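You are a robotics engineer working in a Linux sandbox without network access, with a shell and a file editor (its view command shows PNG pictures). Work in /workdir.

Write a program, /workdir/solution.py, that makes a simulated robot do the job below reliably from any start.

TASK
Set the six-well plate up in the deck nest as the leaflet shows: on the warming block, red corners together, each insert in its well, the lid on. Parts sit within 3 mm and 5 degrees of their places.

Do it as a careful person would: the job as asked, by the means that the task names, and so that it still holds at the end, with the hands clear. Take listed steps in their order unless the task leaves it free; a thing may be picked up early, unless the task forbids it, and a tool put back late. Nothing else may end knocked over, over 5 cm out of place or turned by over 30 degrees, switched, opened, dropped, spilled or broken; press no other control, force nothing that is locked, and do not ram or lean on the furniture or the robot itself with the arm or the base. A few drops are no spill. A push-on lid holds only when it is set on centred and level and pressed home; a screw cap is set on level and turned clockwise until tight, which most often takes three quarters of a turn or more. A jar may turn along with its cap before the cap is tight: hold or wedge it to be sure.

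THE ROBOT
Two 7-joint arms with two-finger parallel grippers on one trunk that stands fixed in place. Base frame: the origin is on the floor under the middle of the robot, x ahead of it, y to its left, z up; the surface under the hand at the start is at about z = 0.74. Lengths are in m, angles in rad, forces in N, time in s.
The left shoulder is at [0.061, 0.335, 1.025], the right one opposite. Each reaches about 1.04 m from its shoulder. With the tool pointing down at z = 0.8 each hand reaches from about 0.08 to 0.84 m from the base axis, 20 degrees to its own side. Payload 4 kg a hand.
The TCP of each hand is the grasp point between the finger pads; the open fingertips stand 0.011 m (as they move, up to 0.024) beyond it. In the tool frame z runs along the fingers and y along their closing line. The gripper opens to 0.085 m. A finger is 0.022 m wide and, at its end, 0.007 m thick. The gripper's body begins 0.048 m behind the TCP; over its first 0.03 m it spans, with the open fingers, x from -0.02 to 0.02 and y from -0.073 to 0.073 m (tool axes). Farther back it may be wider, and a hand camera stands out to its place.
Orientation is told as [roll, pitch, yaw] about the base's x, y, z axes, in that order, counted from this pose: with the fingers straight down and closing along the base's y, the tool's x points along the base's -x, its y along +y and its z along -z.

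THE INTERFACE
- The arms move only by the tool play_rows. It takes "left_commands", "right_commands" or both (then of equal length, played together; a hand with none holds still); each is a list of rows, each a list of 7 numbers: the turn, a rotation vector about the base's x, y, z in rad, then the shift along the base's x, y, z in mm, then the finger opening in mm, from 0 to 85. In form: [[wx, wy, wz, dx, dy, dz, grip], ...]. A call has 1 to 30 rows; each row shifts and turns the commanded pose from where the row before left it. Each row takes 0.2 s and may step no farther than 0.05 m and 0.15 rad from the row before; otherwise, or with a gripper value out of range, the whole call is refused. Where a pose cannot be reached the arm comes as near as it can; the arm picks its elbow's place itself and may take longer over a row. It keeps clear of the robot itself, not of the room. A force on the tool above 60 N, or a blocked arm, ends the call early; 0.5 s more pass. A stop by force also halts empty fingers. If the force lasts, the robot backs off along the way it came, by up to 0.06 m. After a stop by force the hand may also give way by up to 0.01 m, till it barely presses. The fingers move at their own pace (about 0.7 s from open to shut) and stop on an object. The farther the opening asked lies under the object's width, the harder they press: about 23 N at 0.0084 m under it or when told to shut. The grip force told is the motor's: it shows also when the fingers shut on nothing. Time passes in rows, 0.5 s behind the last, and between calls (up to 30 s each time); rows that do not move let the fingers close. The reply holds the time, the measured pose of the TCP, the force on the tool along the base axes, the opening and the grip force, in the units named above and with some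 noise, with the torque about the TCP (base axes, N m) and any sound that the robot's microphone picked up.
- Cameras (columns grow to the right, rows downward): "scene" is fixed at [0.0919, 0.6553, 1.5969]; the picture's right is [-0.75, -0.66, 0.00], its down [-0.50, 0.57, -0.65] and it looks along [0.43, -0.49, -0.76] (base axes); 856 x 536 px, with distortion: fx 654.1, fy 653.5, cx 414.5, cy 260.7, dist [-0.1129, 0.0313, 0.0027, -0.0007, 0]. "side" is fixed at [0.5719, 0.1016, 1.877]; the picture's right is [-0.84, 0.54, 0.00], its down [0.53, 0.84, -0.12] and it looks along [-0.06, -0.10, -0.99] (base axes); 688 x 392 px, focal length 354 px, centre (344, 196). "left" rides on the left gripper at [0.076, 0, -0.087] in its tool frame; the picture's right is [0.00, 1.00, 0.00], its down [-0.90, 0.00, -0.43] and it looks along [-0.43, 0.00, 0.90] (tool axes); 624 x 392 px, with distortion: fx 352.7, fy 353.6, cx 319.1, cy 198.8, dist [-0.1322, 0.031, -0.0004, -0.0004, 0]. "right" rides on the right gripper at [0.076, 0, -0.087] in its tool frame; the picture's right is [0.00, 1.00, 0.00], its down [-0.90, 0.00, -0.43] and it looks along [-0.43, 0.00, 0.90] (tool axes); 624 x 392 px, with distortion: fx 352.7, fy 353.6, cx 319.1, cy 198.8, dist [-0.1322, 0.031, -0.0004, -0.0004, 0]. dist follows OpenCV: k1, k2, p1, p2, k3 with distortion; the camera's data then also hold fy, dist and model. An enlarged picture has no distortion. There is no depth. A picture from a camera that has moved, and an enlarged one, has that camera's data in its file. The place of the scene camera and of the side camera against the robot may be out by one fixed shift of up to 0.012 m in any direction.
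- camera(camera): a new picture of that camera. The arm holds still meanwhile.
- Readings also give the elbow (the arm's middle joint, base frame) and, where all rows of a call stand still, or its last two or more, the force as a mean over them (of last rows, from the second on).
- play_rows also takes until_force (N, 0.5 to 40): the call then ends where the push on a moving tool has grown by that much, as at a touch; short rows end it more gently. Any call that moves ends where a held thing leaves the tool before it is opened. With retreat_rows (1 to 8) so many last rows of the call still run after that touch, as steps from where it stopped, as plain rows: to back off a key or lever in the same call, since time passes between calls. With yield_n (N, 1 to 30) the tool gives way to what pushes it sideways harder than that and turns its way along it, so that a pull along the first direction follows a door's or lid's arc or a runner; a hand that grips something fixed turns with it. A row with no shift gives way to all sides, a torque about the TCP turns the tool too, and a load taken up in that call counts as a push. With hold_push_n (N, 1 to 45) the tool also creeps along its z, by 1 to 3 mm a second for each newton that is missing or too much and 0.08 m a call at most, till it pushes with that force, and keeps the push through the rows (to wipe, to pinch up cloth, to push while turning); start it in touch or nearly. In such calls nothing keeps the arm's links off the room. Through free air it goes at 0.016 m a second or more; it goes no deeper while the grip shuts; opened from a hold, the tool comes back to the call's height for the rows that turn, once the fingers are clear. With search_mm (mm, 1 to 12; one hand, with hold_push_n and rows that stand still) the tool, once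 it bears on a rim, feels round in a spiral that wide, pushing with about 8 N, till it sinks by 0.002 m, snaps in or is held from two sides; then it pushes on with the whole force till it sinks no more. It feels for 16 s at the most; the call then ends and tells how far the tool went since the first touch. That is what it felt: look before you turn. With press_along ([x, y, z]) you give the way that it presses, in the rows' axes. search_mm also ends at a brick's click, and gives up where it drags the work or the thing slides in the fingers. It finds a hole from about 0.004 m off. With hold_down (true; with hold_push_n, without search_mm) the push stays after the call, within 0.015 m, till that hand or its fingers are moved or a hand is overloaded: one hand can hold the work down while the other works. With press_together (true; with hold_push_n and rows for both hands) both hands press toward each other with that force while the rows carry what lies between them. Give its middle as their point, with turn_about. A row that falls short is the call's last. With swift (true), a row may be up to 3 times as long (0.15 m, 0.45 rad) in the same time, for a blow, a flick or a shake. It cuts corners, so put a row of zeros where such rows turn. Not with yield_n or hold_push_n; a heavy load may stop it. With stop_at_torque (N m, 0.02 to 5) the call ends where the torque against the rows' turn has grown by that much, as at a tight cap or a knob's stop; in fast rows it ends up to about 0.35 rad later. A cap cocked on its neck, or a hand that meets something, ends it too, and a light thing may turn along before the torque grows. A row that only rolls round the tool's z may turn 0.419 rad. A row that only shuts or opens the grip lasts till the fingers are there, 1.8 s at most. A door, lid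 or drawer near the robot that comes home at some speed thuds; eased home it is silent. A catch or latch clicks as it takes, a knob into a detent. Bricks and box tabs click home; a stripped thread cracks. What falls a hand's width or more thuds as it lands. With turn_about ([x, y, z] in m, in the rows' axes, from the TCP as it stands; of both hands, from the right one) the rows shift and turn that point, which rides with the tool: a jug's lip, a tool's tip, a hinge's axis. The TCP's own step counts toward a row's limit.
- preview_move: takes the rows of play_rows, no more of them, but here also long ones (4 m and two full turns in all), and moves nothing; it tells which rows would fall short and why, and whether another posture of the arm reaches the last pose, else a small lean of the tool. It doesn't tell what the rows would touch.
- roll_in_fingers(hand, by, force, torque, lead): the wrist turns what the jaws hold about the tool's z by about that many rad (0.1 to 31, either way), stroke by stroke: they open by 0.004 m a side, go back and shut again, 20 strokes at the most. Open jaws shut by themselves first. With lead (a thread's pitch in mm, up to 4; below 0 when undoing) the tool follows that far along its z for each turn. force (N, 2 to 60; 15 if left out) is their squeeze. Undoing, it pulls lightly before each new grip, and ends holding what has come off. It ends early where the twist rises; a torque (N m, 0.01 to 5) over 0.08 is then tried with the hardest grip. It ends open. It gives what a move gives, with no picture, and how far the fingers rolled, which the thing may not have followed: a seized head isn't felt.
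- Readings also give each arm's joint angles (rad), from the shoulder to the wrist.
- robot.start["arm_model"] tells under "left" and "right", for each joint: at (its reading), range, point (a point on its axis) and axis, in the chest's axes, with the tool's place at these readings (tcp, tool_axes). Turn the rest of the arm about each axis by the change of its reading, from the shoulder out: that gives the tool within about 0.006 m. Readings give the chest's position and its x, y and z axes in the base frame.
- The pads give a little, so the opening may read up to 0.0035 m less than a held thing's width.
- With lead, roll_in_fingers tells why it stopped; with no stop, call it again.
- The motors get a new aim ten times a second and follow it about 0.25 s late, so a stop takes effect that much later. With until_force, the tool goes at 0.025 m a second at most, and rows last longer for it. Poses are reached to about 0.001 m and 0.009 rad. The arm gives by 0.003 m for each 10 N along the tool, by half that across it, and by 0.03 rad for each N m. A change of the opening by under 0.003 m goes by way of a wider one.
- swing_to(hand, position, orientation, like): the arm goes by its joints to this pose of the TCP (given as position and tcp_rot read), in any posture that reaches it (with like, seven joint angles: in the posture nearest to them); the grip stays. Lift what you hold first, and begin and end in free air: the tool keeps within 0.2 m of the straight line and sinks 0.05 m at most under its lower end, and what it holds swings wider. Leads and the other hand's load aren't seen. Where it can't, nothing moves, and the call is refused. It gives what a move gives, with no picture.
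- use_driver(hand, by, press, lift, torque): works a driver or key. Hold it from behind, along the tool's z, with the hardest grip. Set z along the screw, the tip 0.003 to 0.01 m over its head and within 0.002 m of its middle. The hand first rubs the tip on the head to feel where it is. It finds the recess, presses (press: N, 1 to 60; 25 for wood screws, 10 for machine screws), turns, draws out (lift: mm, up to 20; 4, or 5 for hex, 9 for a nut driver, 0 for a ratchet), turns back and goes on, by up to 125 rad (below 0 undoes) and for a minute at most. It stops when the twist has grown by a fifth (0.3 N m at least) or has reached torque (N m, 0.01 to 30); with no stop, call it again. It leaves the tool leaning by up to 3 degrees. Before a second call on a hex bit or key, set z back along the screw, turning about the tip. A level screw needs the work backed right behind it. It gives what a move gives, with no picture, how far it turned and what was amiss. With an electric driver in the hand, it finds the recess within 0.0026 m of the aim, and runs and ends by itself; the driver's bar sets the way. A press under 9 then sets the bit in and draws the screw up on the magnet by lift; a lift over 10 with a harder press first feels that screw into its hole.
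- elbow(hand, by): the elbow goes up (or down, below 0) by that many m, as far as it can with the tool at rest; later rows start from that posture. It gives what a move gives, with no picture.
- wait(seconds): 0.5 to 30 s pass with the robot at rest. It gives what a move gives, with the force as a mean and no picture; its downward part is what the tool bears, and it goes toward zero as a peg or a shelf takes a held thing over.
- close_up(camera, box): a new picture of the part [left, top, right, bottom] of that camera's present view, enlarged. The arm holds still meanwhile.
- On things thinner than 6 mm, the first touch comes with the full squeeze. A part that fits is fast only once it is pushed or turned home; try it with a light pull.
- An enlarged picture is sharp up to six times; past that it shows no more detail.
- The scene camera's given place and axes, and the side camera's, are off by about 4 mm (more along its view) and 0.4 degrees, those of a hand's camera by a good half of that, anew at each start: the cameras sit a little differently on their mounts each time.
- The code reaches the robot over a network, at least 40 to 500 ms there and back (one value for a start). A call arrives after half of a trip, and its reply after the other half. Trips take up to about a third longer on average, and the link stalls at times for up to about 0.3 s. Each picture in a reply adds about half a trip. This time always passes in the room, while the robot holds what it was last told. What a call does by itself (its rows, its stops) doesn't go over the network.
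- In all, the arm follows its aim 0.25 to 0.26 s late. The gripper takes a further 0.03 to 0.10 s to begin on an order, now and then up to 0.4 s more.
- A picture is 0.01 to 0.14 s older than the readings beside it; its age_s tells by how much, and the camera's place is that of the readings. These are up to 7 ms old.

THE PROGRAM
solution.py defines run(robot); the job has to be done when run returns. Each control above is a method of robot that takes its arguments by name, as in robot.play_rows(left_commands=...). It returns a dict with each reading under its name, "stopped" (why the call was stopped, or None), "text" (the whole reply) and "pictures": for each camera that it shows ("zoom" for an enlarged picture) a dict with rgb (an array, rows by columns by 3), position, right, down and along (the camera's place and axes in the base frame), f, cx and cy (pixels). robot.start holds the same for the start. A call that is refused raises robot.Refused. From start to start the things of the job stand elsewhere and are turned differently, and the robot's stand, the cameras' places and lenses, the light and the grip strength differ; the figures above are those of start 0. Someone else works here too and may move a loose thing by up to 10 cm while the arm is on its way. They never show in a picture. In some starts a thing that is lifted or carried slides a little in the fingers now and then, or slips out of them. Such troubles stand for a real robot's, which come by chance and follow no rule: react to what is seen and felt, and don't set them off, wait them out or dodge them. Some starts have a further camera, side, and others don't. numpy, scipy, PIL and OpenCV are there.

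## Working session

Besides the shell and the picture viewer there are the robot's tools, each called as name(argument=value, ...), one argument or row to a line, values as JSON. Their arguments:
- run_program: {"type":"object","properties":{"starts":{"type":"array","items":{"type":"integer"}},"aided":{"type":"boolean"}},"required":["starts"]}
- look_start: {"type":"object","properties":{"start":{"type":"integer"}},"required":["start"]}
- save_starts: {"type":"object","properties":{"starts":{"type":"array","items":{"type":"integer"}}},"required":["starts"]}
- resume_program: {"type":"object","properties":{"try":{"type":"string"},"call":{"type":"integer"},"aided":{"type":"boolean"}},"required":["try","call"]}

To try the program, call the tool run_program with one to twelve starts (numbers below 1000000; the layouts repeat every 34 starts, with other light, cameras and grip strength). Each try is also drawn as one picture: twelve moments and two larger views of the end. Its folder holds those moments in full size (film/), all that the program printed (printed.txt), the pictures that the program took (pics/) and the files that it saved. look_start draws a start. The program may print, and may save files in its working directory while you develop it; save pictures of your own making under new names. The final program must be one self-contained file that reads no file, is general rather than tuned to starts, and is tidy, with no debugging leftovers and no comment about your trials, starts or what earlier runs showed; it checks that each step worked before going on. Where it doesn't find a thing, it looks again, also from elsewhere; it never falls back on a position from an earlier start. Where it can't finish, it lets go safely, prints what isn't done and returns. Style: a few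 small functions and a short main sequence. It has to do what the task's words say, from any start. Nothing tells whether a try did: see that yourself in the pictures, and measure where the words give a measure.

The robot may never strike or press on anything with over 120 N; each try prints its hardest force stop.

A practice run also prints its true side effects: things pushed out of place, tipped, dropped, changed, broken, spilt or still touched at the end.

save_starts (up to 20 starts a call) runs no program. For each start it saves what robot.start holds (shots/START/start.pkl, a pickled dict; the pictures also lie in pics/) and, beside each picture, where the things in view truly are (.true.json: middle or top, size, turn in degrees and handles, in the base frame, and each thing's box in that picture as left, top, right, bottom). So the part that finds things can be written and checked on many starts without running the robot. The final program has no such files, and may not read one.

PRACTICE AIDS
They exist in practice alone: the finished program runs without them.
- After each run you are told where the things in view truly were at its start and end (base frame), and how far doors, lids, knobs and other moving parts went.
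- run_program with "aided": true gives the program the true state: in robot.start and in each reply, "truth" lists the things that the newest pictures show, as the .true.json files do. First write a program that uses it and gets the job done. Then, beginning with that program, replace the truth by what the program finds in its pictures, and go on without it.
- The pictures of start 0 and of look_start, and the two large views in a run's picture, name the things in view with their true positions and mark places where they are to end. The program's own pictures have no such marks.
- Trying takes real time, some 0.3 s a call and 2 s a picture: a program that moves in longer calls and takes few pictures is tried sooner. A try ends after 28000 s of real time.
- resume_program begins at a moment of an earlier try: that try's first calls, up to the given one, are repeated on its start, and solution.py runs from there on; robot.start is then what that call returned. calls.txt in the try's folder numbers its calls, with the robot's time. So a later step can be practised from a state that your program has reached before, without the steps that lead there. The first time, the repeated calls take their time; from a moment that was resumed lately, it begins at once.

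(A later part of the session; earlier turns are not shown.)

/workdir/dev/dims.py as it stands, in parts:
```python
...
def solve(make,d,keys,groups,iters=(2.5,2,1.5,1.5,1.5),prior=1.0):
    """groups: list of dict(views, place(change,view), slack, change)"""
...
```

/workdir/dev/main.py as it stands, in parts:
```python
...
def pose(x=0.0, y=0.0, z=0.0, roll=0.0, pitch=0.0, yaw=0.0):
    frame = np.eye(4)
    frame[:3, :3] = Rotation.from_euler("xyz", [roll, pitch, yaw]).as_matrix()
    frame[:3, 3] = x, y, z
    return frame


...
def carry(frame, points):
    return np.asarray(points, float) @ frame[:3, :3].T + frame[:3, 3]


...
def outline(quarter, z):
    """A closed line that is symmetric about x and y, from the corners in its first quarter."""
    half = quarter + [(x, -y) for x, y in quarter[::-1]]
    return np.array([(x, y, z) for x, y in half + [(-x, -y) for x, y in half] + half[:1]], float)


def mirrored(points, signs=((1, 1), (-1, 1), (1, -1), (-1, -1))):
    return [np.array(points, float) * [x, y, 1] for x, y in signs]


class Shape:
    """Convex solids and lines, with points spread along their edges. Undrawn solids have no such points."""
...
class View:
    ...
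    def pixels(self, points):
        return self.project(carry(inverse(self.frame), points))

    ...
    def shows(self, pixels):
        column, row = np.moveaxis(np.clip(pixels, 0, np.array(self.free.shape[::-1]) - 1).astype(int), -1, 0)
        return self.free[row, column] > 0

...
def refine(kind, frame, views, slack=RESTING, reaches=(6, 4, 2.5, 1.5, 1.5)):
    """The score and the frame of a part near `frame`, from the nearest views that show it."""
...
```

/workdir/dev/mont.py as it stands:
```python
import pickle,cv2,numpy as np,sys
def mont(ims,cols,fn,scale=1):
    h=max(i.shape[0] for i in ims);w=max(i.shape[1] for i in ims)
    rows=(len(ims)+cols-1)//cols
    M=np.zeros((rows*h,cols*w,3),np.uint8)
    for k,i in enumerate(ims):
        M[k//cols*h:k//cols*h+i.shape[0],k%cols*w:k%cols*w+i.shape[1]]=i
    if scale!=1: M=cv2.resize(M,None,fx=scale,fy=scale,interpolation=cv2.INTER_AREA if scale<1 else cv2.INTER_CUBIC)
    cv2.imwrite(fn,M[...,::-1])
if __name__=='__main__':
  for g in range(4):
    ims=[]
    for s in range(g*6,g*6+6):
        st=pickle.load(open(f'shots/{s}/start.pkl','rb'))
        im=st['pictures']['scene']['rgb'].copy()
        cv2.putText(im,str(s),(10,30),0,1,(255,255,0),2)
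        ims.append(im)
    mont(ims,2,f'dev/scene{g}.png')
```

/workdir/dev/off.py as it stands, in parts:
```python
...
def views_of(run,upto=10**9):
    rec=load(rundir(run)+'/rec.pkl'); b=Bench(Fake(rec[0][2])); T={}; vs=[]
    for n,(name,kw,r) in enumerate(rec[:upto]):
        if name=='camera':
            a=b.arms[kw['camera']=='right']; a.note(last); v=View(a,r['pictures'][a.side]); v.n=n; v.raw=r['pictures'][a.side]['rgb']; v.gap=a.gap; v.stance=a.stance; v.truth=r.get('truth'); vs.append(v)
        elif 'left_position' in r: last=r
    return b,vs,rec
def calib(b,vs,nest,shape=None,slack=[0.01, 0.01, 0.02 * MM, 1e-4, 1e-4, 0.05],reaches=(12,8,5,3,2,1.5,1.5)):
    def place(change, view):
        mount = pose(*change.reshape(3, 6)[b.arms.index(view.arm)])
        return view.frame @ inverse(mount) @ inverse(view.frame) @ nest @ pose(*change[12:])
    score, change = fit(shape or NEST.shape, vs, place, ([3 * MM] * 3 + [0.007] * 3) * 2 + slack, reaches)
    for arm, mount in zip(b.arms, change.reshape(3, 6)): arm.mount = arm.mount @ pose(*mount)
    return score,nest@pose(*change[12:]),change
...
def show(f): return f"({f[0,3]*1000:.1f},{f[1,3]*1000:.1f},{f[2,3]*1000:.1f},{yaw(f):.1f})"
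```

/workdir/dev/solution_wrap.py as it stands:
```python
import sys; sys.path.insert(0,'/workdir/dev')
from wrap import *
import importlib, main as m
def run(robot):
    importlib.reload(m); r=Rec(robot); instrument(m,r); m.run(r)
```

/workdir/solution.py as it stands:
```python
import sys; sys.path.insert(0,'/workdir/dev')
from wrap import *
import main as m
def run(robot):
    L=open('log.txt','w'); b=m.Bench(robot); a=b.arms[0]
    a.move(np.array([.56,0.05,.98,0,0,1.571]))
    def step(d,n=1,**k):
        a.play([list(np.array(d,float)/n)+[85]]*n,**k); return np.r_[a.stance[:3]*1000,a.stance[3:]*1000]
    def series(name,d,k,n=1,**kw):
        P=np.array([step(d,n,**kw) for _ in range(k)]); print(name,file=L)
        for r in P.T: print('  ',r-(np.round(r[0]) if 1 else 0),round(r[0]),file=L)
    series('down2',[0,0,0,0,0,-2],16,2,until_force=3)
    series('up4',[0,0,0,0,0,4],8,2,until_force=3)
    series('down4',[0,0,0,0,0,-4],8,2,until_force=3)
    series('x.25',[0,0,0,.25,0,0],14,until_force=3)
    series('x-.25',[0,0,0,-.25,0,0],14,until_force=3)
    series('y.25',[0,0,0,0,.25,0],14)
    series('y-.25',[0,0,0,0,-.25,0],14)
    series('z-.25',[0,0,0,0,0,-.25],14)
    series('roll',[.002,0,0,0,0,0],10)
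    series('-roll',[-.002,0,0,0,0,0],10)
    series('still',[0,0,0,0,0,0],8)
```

```bash
cd /workdir; cat runs/011*/log.txt
```

```text
down2
   [ 0.0  0.1  0.1  0.0  0.2  0.3  0.3 -0.1  0.1  0.5  0.4  0.5  0.5  0.4  0.1  0.0] 560
   [ 0.3  0.4  0.1  0.2  0.0 -0.2 -0.2  1.1  0.3  0.2  0.0  0.0  0.0  0.0  0.2  0.0] 50
   [  0.3  -2.0  -3.9  -5.5  -7.4  -9.8 -11.7 -14.6 -16.7 -17.6 -19.4 -22.8 -23.5 -26.0 -28.4 -29.6] 978
   [0.0 1.0 0.0 0.0 0.0 0.0 0.0 1.0 1.0 0.0 0.0 1.0 0.0 0.0 0.0 0.0] 0
   [0.0 0.0 0.0 0.0 0.0 0.0 0.0 0.0 0.0 0.0 0.0 0.0 0.0 0.0 0.0 0.0] 0
   [-0.0 -0.0 -0.0 -0.0 -0.0 -0.0 -0.0 -0.0 -0.0 -0.0 -0.0 -0.0 -0.0 -0.0 -0.0 -0.0] 1571
up4
   [ 0.2  0.6  0.3  0.0  0.4  0.3 -0.2  0.3] 560
   [ 0.0 -0.8 -0.7 -0.1  0.3  0.5  0.5  0.4] 50
   [-0.4  3.1  7.0 10.5 14.8 18.2 22.4 26.7] 953
   [0.0 0.0 0.0 0.0 0.0 0.0 0.0 0.0] 0
   [ 0.0  0.0 -2.0 -2.0  0.0 -2.0 -2.0  0.0] 2
   [-0.0 -0.0 -0.0 -0.0 -0.0 -0.0 -0.0 -0.0] 1571
down4
   [ 0.2  0.7  0.3  0.1  0.0  0.3 -0.2  0.6] 560
   [ 0.5 -0.6 -0.3 -0.3 -0.4 -0.3  0.4 -0.6] 50
   [ -0.3  -4.8  -8.0 -13.3 -16.2 -19.9 -24.4 -28.0] 976
   [ 0.0 -1.0 -1.0  0.0 -1.0 -1.0 -1.0 -1.0] 1
   [0.0 0.0 2.0 0.0 0.0 0.0 0.0 0.0] 0
   [-0.0 -0.0 -0.0 -0.0 -0.0 -0.0 -0.0 -0.0] 1571
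x.25
   [-0.2 -0.2 -0.2 -0.2 -0.2 -0.2 -0.2 -0.2  1.0  1.0  1.8  1.9  2.0  1.7] 561
   [-0.5 -0.5 -0.5 -0.5 -0.4 -0.5 -0.5 -0.5  0.0 -0.1  0.3 -0.6 -0.4  0.6] 50
   [ 0.0  0.0  0.0  0.0  0.0  0.0  0.0  0.0 -0.1 -0.1 -1.2 -0.2 -0.4  0.0] 948
   [0.0 0.0 0.0 0.0 0.0 0.0 0.0 0.0 0.0 0.0 0.0 0.0 0.0 0.0] 0
   [0.0 0.0 0.0 0.0 0.0 0.0 0.0 0.0 0.0 0.0 0.0 0.0 0.0 0.0] 0
   [-0.0 -0.0 -0.0 -0.0 -0.0 -0.0 -0.0 -0.0 -0.0 -0.0 -0.0 -0.0 -0.0 -0.0] 1571
x-.25
   [-0.3 -0.3 -0.3 -0.3 -0.4 -1.2 -1.2 -1.2 -1.2 -1.2 -1.2 -2.2 -2.1 -3.5] 563
   [ 0.5  0.5  0.5  0.5  0.5  0.0  0.1  0.1  0.1  0.1  0.1 -0.4 -0.4  0.3] 50
   [ 0.0  0.0  0.0  0.0  0.0 -0.3 -0.1 -0.2 -0.2 -0.2 -0.2 -0.2 -0.2 -0.2] 948
   [0.0 0.0 0.0 0.0 0.0 0.0 0.0 0.0 0.0 0.0 0.0 0.0 0.0 0.0] 0
   [0.0 0.0 0.0 0.0 0.0 0.0 0.0 0.0 0.0 0.0 0.0 0.0 0.0 0.0] 0
   [-0.0 -0.0 -0.0 -0.0 -0.0 -0.0 -0.0 -0.0 -0.0 -0.0 -0.0 -0.0 -0.0 -0.0] 1571
y.25
   [-0.4 -0.4 -0.4 -0.4  0.6  0.5  0.1  0.1  0.1  0.1 -0.1 -0.1 -0.2 -0.2] 560
   [0.2 0.2 0.2 0.2 0.6 0.6 1.7 1.6 1.6 1.6 2.7 2.6 2.5 2.6] 50
   [-0.2 -0.3 -0.2 -0.2 -0.2 -0.1 -0.1 -0.2 -0.2 -0.2 -0.1  0.0 -0.1 -0.1] 948
   [0.0 0.0 0.0 0.0 0.0 0.0 0.0 0.0 0.0 0.0 0.0 0.0 0.0 0.0] 0
   [0.0 0.0 0.0 0.0 0.0 0.0 0.0 0.0 0.0 0.0 0.0 0.0 0.0 0.0] 0
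   [-0.0 -0.0 -0.0 -0.0 -0.0 -0.0 -0.0 -0.0 -0.0 -0.0 -0.0 -0.0 -0.0 -0.0] 1571
y-.25
   [-0.2 -0.2 -0.1 -0.2 -0.2 -0.1  0.0  0.0  0.0  0.0  0.6  0.6  0.8 -0.3] 560
   [-0.4 -0.5 -0.5 -0.5 -0.5 -1.6 -1.5 -1.5 -1.5 -1.5 -2.3 -2.1 -3.6 -3.9] 53
   [-0.1 -0.1 -0.1 -0.1 -0.1 -0.1 -0.1 -0.1 -0.1 -0.1 -0.2 -0.2 -0.1 -0.2] 948
   [0.0 0.0 0.0 0.0 0.0 0.0 0.0 0.0 0.0 0.0 0.0 0.0 0.0 0.0] 0
   [0.0 0.0 0.0 0.0 0.0 0.0 0.0 0.0 0.0 0.0 0.0 0.0 0.0 0.0] 0
   [-0.0 -0.0 -0.0 -0.0 -0.0 -0.0 -0.0 -0.0 -0.0 -0.0 -0.0 -0.0 -0.0 -0.0] 1571
z-.25
   [-0.2 -0.2  0.7  0.8  0.8  0.6  0.9  0.8  0.9  0.8  0.8  0.8  0.9  0.9] 560
   [0.1 0.1 1.6 0.5 0.6 1.7 0.6 0.7 0.7 0.7 0.7 0.7 0.7 0.7] 49
   [-0.1 -0.2 -0.5 -1.4 -1.3 -2.4 -2.0 -2.1 -2.1 -2.1 -2.1 -3.2 -3.2 -3.2] 948
   [0.0 0.0 0.0 0.0 0.0 0.0 0.0 0.0 0.0 0.0 0.0 0.0 0.0 0.0] 0
   [0.0 0.0 0.0 0.0 0.0 0.0 0.0 0.0 0.0 0.0 0.0 0.0 0.0 0.0] 0
   [-0.0 -0.0 -0.0 -0.0 -0.0 -0.0 -0.0 -0.0 -0.0 -0.0 -0.0 -0.0 -0.0 -0.0] 1571
roll
   [ 0.5  0.5  0.6  0.5  0.5  0.5  0.5  0.0 -0.1 -0.1] 560
   [-0.1 -0.2 -0.3 -0.3 -0.3 -0.3 -0.3 -1.4 -1.5 -1.5] 51
   [-0.2 -0.1 -0.1 -0.2 -0.1 -0.2 -0.2 -0.1 -0.4 -0.3] 945
   [0.0 0.0 3.0 3.0 3.0 3.0 3.0 0.0 0.0 0.0] 0
   [  0.0   0.0  -9.0  -7.0  -7.0  -7.0  -7.0 -15.0 -15.0 -15.0] 0
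   [-0.0 -0.0 -0.0 -0.0 -0.0 -0.0 -0.0  2.0  2.0  2.0] 1571
-roll
   [-0.1 -0.1 -0.2 -0.2  0.7  0.7  0.0 -0.1 -0.1 -0.1] 560
   [-0.5 -0.5 -0.2 -0.2 -0.1  0.1 -1.0  0.0 -0.1 -0.1] 50
   [-0.3 -0.3  0.7  0.8  1.0  0.6  0.9  0.8  0.9  0.8] 945
   [ 0.0  0.0  0.0  0.0  0.0 -4.0 -4.0 -4.0 -4.0 -2.0] 0
   [0.0 0.0 0.0 0.0 0.0 8.0 8.0 8.0 8.0 8.0] -15
   [ 0.0  0.0  0.0  0.0 -0.0  0.0  0.0  0.0  0.0  0.0] 1573
still
   [-0.1 -0.1 -0.1 -0.1 -0.1 -0.1 -0.1 -0.1] 560
   [-0.1 -0.1 -0.1 -0.1 -0.1 -0.1 -0.1 -0.1] 50
   [-0.2 -0.2 -0.2 -0.2 -0.2 -0.2 -0.2 -0.2] 946
   [0.0 2.0 2.0 0.0 2.0 2.0 2.0 2.0] -4
   [0.0 0.0 0.0 0.0 0.0 0.0 0.0 0.0] -7
   [0.0 0.0 0.0 0.0 0.0 0.0 0.0 0.0] 1573
```

```bash
cd /workdir; cp dev/solution_wrap.py solution.py; cd dev; cat > t5.py <<'E'
from off import *
b,vs,rec=views_of('010_start1')
N=pose(.56,-.03,.74,yaw=-np.pi/2)
print(calib(b,vs[:18],N)[0])
V={v.n:v for v in vs}
print(V[896].truth)
def enh(v,x0,y0,x1,y1,sc):
    im=v.raw[y0:y1,x0:x1].astype(np.float32); im=(im-np.median(im))*2.2+128
    return cv2.resize(np.clip(im,0,255).astype(np.uint8),None,fx=sc,fy=sc,interpolation=cv2.INTER_CUBIC)
ims=[enh(V[767],190,70,450,350,2.8),enh(V[896],170,50,480,330,2.5),enh(V[879],190,40,450,330,2.6),enh(V[872],200,40,440,260,3)]
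mont(ims,2,'/workdir/dev/a.png',1)
E
python t5.py | cut -c1-1500
```

```text
0.7474945532783738
[{'name': 'warming block', 'centre': [0.56, -0.029, 0.791], 'size': [0.128, 0.086, 0.01], 'yaw': -90.0, 'tilt': 0, 'foot_top_z': [0.786, 0.796]}, {'name': 'six-well plate', 'centre': [0.559, -0.03, 0.806], 'size': [0.128, 0.086, 0.02], 'yaw': -90.0, 'tilt': 0, 'foot_top_z': [0.796, 0.816]}, {'name': 'blue well insert', 'centre': [0.578, 0.008, 0.814], 'size': [0.038, 0.036, 0.026], 'yaw': 19.0, 'tilt': 0, 'foot_top_z': [0.801, 0.827]}, {'name': 'yellow well insert', 'centre': [0.541, -0.069, 0.814], 'size': [0.038, 0.036, 0.026], 'yaw': -14.0, 'tilt': 0, 'foot_top_z': [0.801, 0.827]}, {'name': 'green well insert', 'centre': [0.579, -0.069, 0.814], 'size': [0.038, 0.036, 0.026], 'yaw': -149.0, 'tilt': 0, 'foot_top_z': [0.801, 0.827]}, {'name': 'green well insert', 'centre': [0.54, 0.009, 0.814], 'size': [0.038, 0.036, 0.026], 'yaw': -118.0, 'tilt': 0, 'foot_top_z': [0.801, 0.827]}, {'name': 'blue well insert', 'centre': [0.54, -0.032, 0.814], 'size': [0.038, 0.036, 0.026], 'yaw': 0.0, 'tilt': 0, 'foot_top_z': [0.801, 0.827]}, {'name': 'yellow well insert', 'centre': [0.579, -0.031, 0.814], 'size': [0.038, 0.036, 0.026], 'yaw': -171.0, 'tilt': 0, 'foot_top_z': [0.801, 0.827]}, {'name': 'deep lid', 'centre': [0.559, -0.03, 0.866], 'size': [0.129, 0.087, 0.047], 'yaw': -91.0, 'tilt': 0, 'foot_top_z': [0.842, 0.889]}, {'name': 'leaflet', 'centre': [0.846, 0.01, 0.873], 'size': [0.42, 0.193, 0.265], 'yaw': -82.0, 'tilt': 0, 'foot_top_z': [0.74, 1.005]}, {'name': 'cracked shelf', 'c
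```

View /workdir/dev/a.png

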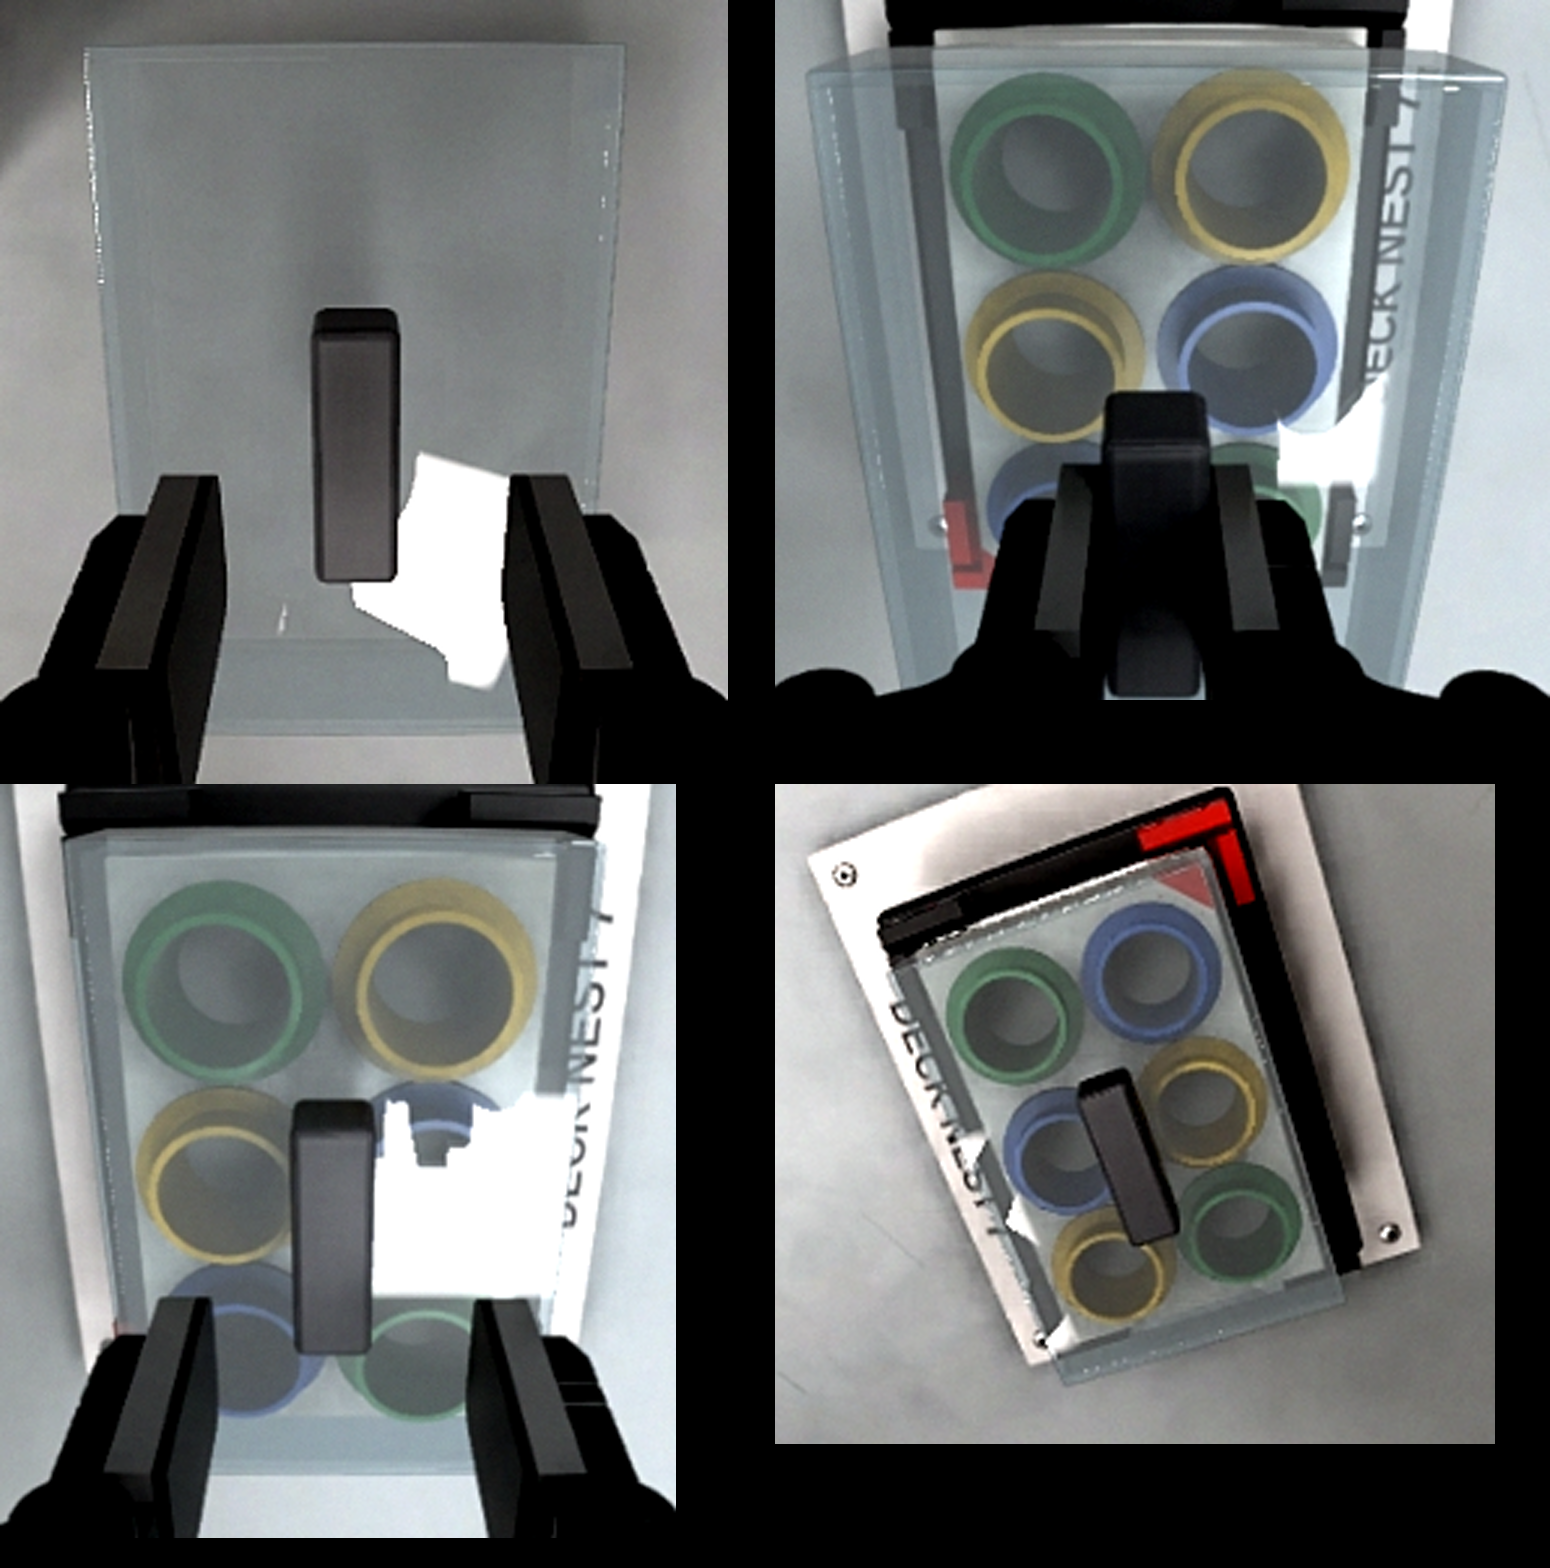

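```bash
cd /workdir/dev; cat > t7.py <<'E'
from dims import *
b,vs,rec=views_of('010_start1')
N=pose(.56,-.03,.74,yaw=-np.pi/2)
print(calib(b,vs[:18],N,slack=[1e-6]*6)[0])
V={v.n:v for v in vs}
REST=(8*MM,8*MM,1e-6,1e-6,1e-6,.1)
def grp(views,F,slack=REST): return dict(views=views,place=lambda c,v,F=F:F@pose(*c),slack=list(slack),change=np.zeros(6))
def lid(g,step=2):
    return Shape([box((-g['hx'],g['hx']),(-g['hy'],g['hy']),(g['h0'],g['h1']),g['f'])],[outline([(g['lx'],g['ly'])],g['h']),outline([(g['bx'],g['by'])],0)],[box((-64.5,64.5),(-43.5,43.5),(0,32))],step=step,opaque=False)
d=dict(hx=21,hy=7,h0=30,h1=47,f=2,lx=64.5,ly=43.5,h=32,bx=64,by=43)
L=pose(.772,-.2987,.74,yaw=np.radians(17.8))
G=[grp([v for v in vs[:18]+[V[767]] if v.shows(v.pixels(carry(L,LID.shape.points))).mean()>.5],L)]
for ns in ([869,872,875,879],[918,922,925,929],[959,963,966,970],[1001,1005,1008,1012],[1055,1059,1062,1066]):
    F=refine(LID,pose(.5598,-.0306,.802,yaw=np.pi/2),[V[n] for n in ns],REST)[1]; G.append(grp([V[n] for n in ns],F)); print(show(F))
solve(lid,d,list(d),G)
def arc(x,y,r,a,b): return [(x+r*np.cos(t),y+r*np.sin(t)) for t in np.radians(np.linspace(a,b,4))]
def block(g,step=2):
    q=arc(g['nx']-g['ri'],g['ny']+g['ri'],g['ri'],-90,0)+arc(g['nx']+g['r'],g['y']-g['r'],g['r'],180,90)+arc(g['x']-g['r'],g['y']-g['r'],g['r'],90,0)
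    return Shape([],[outline(q,z) for z in (g['z0'],g['z1'])],[box((-g['x']+.5,g['x']-.5),(-g['ny']+.5,g['ny']-.5),(g['z0'],g['z1']-.1)),*mirrored(box((g['nx']+1,g['x']-1),(-g['y']+1,g['y']-1),(g['z0'],g['z1']-.1)))[:2]],step=step)
d=dict(x=64,y=42.75,nx=20,ny=25,r=3,ri=4,z0=0.,z1=10.)
B=pose(.4223,.0883,.74,yaw=np.radians(107))
G=[grp([v for v in vs[:18]+[V[70]] if v.shows(v.pixels(carry(B,BLOCK.shape.points))).mean()>.5],B),grp([V[190],V[193],V[197]],pose(.3847,.0703,.74,yaw=np.radians(90.3))),grp([V[232]],pose(.5599,-.0298,.786,yaw=-np.pi/2))]
solve(block,d,['x','y','nx','ny','r','ri','z0','z1'],G)
E
python t7.py
```

```text
0.7338101611755606
(559.1,-29.7,802.0,90.5)
(561.2,-31.5,802.0,89.8)
(560.4,-31.2,802.0,89.5)
(559.6,-31.0,802.0,89.8)
(559.7,-31.4,802.0,89.9)
2.5 score 0.6 bias [np.float64(0.1), np.float64(0.0), np.float64(-0.16), np.float64(-0.06), np.float64(-0.01), np.float64(0.04), np.float64(-0.1), np.float64(0.02), np.float64(0.01), np.float64(-0.01), np.float64(-0.05), np.float64(0.01)]
2 score 0.633 bias [np.float64(0.08), np.float64(-0.0), np.float64(-0.14), np.float64(-0.06), np.float64(-0.04), np.float64(0.03), np.float64(-0.1), np.float64(0.04), np.float64(-0.02), np.float64(0.02), np.float64(-0.07), np.float64(0.03)]
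1.5 score 0.677 bias [np.float64(0.08), np.float64(0.0), np.float64(-0.08), np.float64(-0.05), np.float64(-0.02), np.float64(0.0), np.float64(-0.07), np.float64(0.03), np.float64(-0.02), np.float64(0.02), np.float64(-0.05), np.float64(0.03)]
1.5 score 0.678 bias [np.float64(0.08), np.float64(-0.0), np.float64(-0.06), np.float64(-0.04), np.float64(-0.02), np.float64(0.0), np.float64(-0.07), np.float64(0.03), np.float64(-0.02), np.float64(0.02), np.float64(-0.04), np.float64(0.03)]
1.5 score 0.679 bias [np.float64(0.08), np.float64(0.0), np.float64(-0.07), np.float64(-0.04), np.float64(-0.03), np.float64(0.0), np.float64(-0.07), np.float64(0.03), np.float64(-0.03), np.float64(0.03), np.float64(-0.04), np.float64(0.03)]
hx=21.94±0.06, hy=6.98±0.02, h0=31.28±0.16, h1=47.97±0.12, f=2.42±0.15, lx=64.30±0.02, ly=43.11±0.02, h=31.11±0.05, bx=64.59±0.02, by=43.28±0.02
2.5 score 0.788 bias [np.float64(0.0), np.float64(-0.05), np.float64(-0.02), np.float64(-0.15), np.float64(0.12)]
2 score 0.801 bias [np.float64(0.01), np.float64(-0.04), np.float64(-0.01), np.float64(-0.12), np.float64(0.13)]
1.5 score 0.818 bias [np.float64(0.01), np.float64(-0.03), np.float64(-0.0), np.float64(-0.08), np.float64(0.12)]
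1.5 score 0.817 bias [np.float64(0.01), np.float64(-0.03), np.float64(-0.0), np.float64(-0.08), np.float64(0.11)]
1.5 score 0.816 bias [np.float64(0.01), np.float64(-0.03), np.float64(-0.0), np.float64(-0.08), np.float64(0.11)]
x=63.62±0.02, y=42.46±0.02, nx=20.23±0.04, ny=24.73±0.03, r=3.09±0.15, ri=4.46±0.19, z0=-0.76±0.11, z1=9.38±0.04
```

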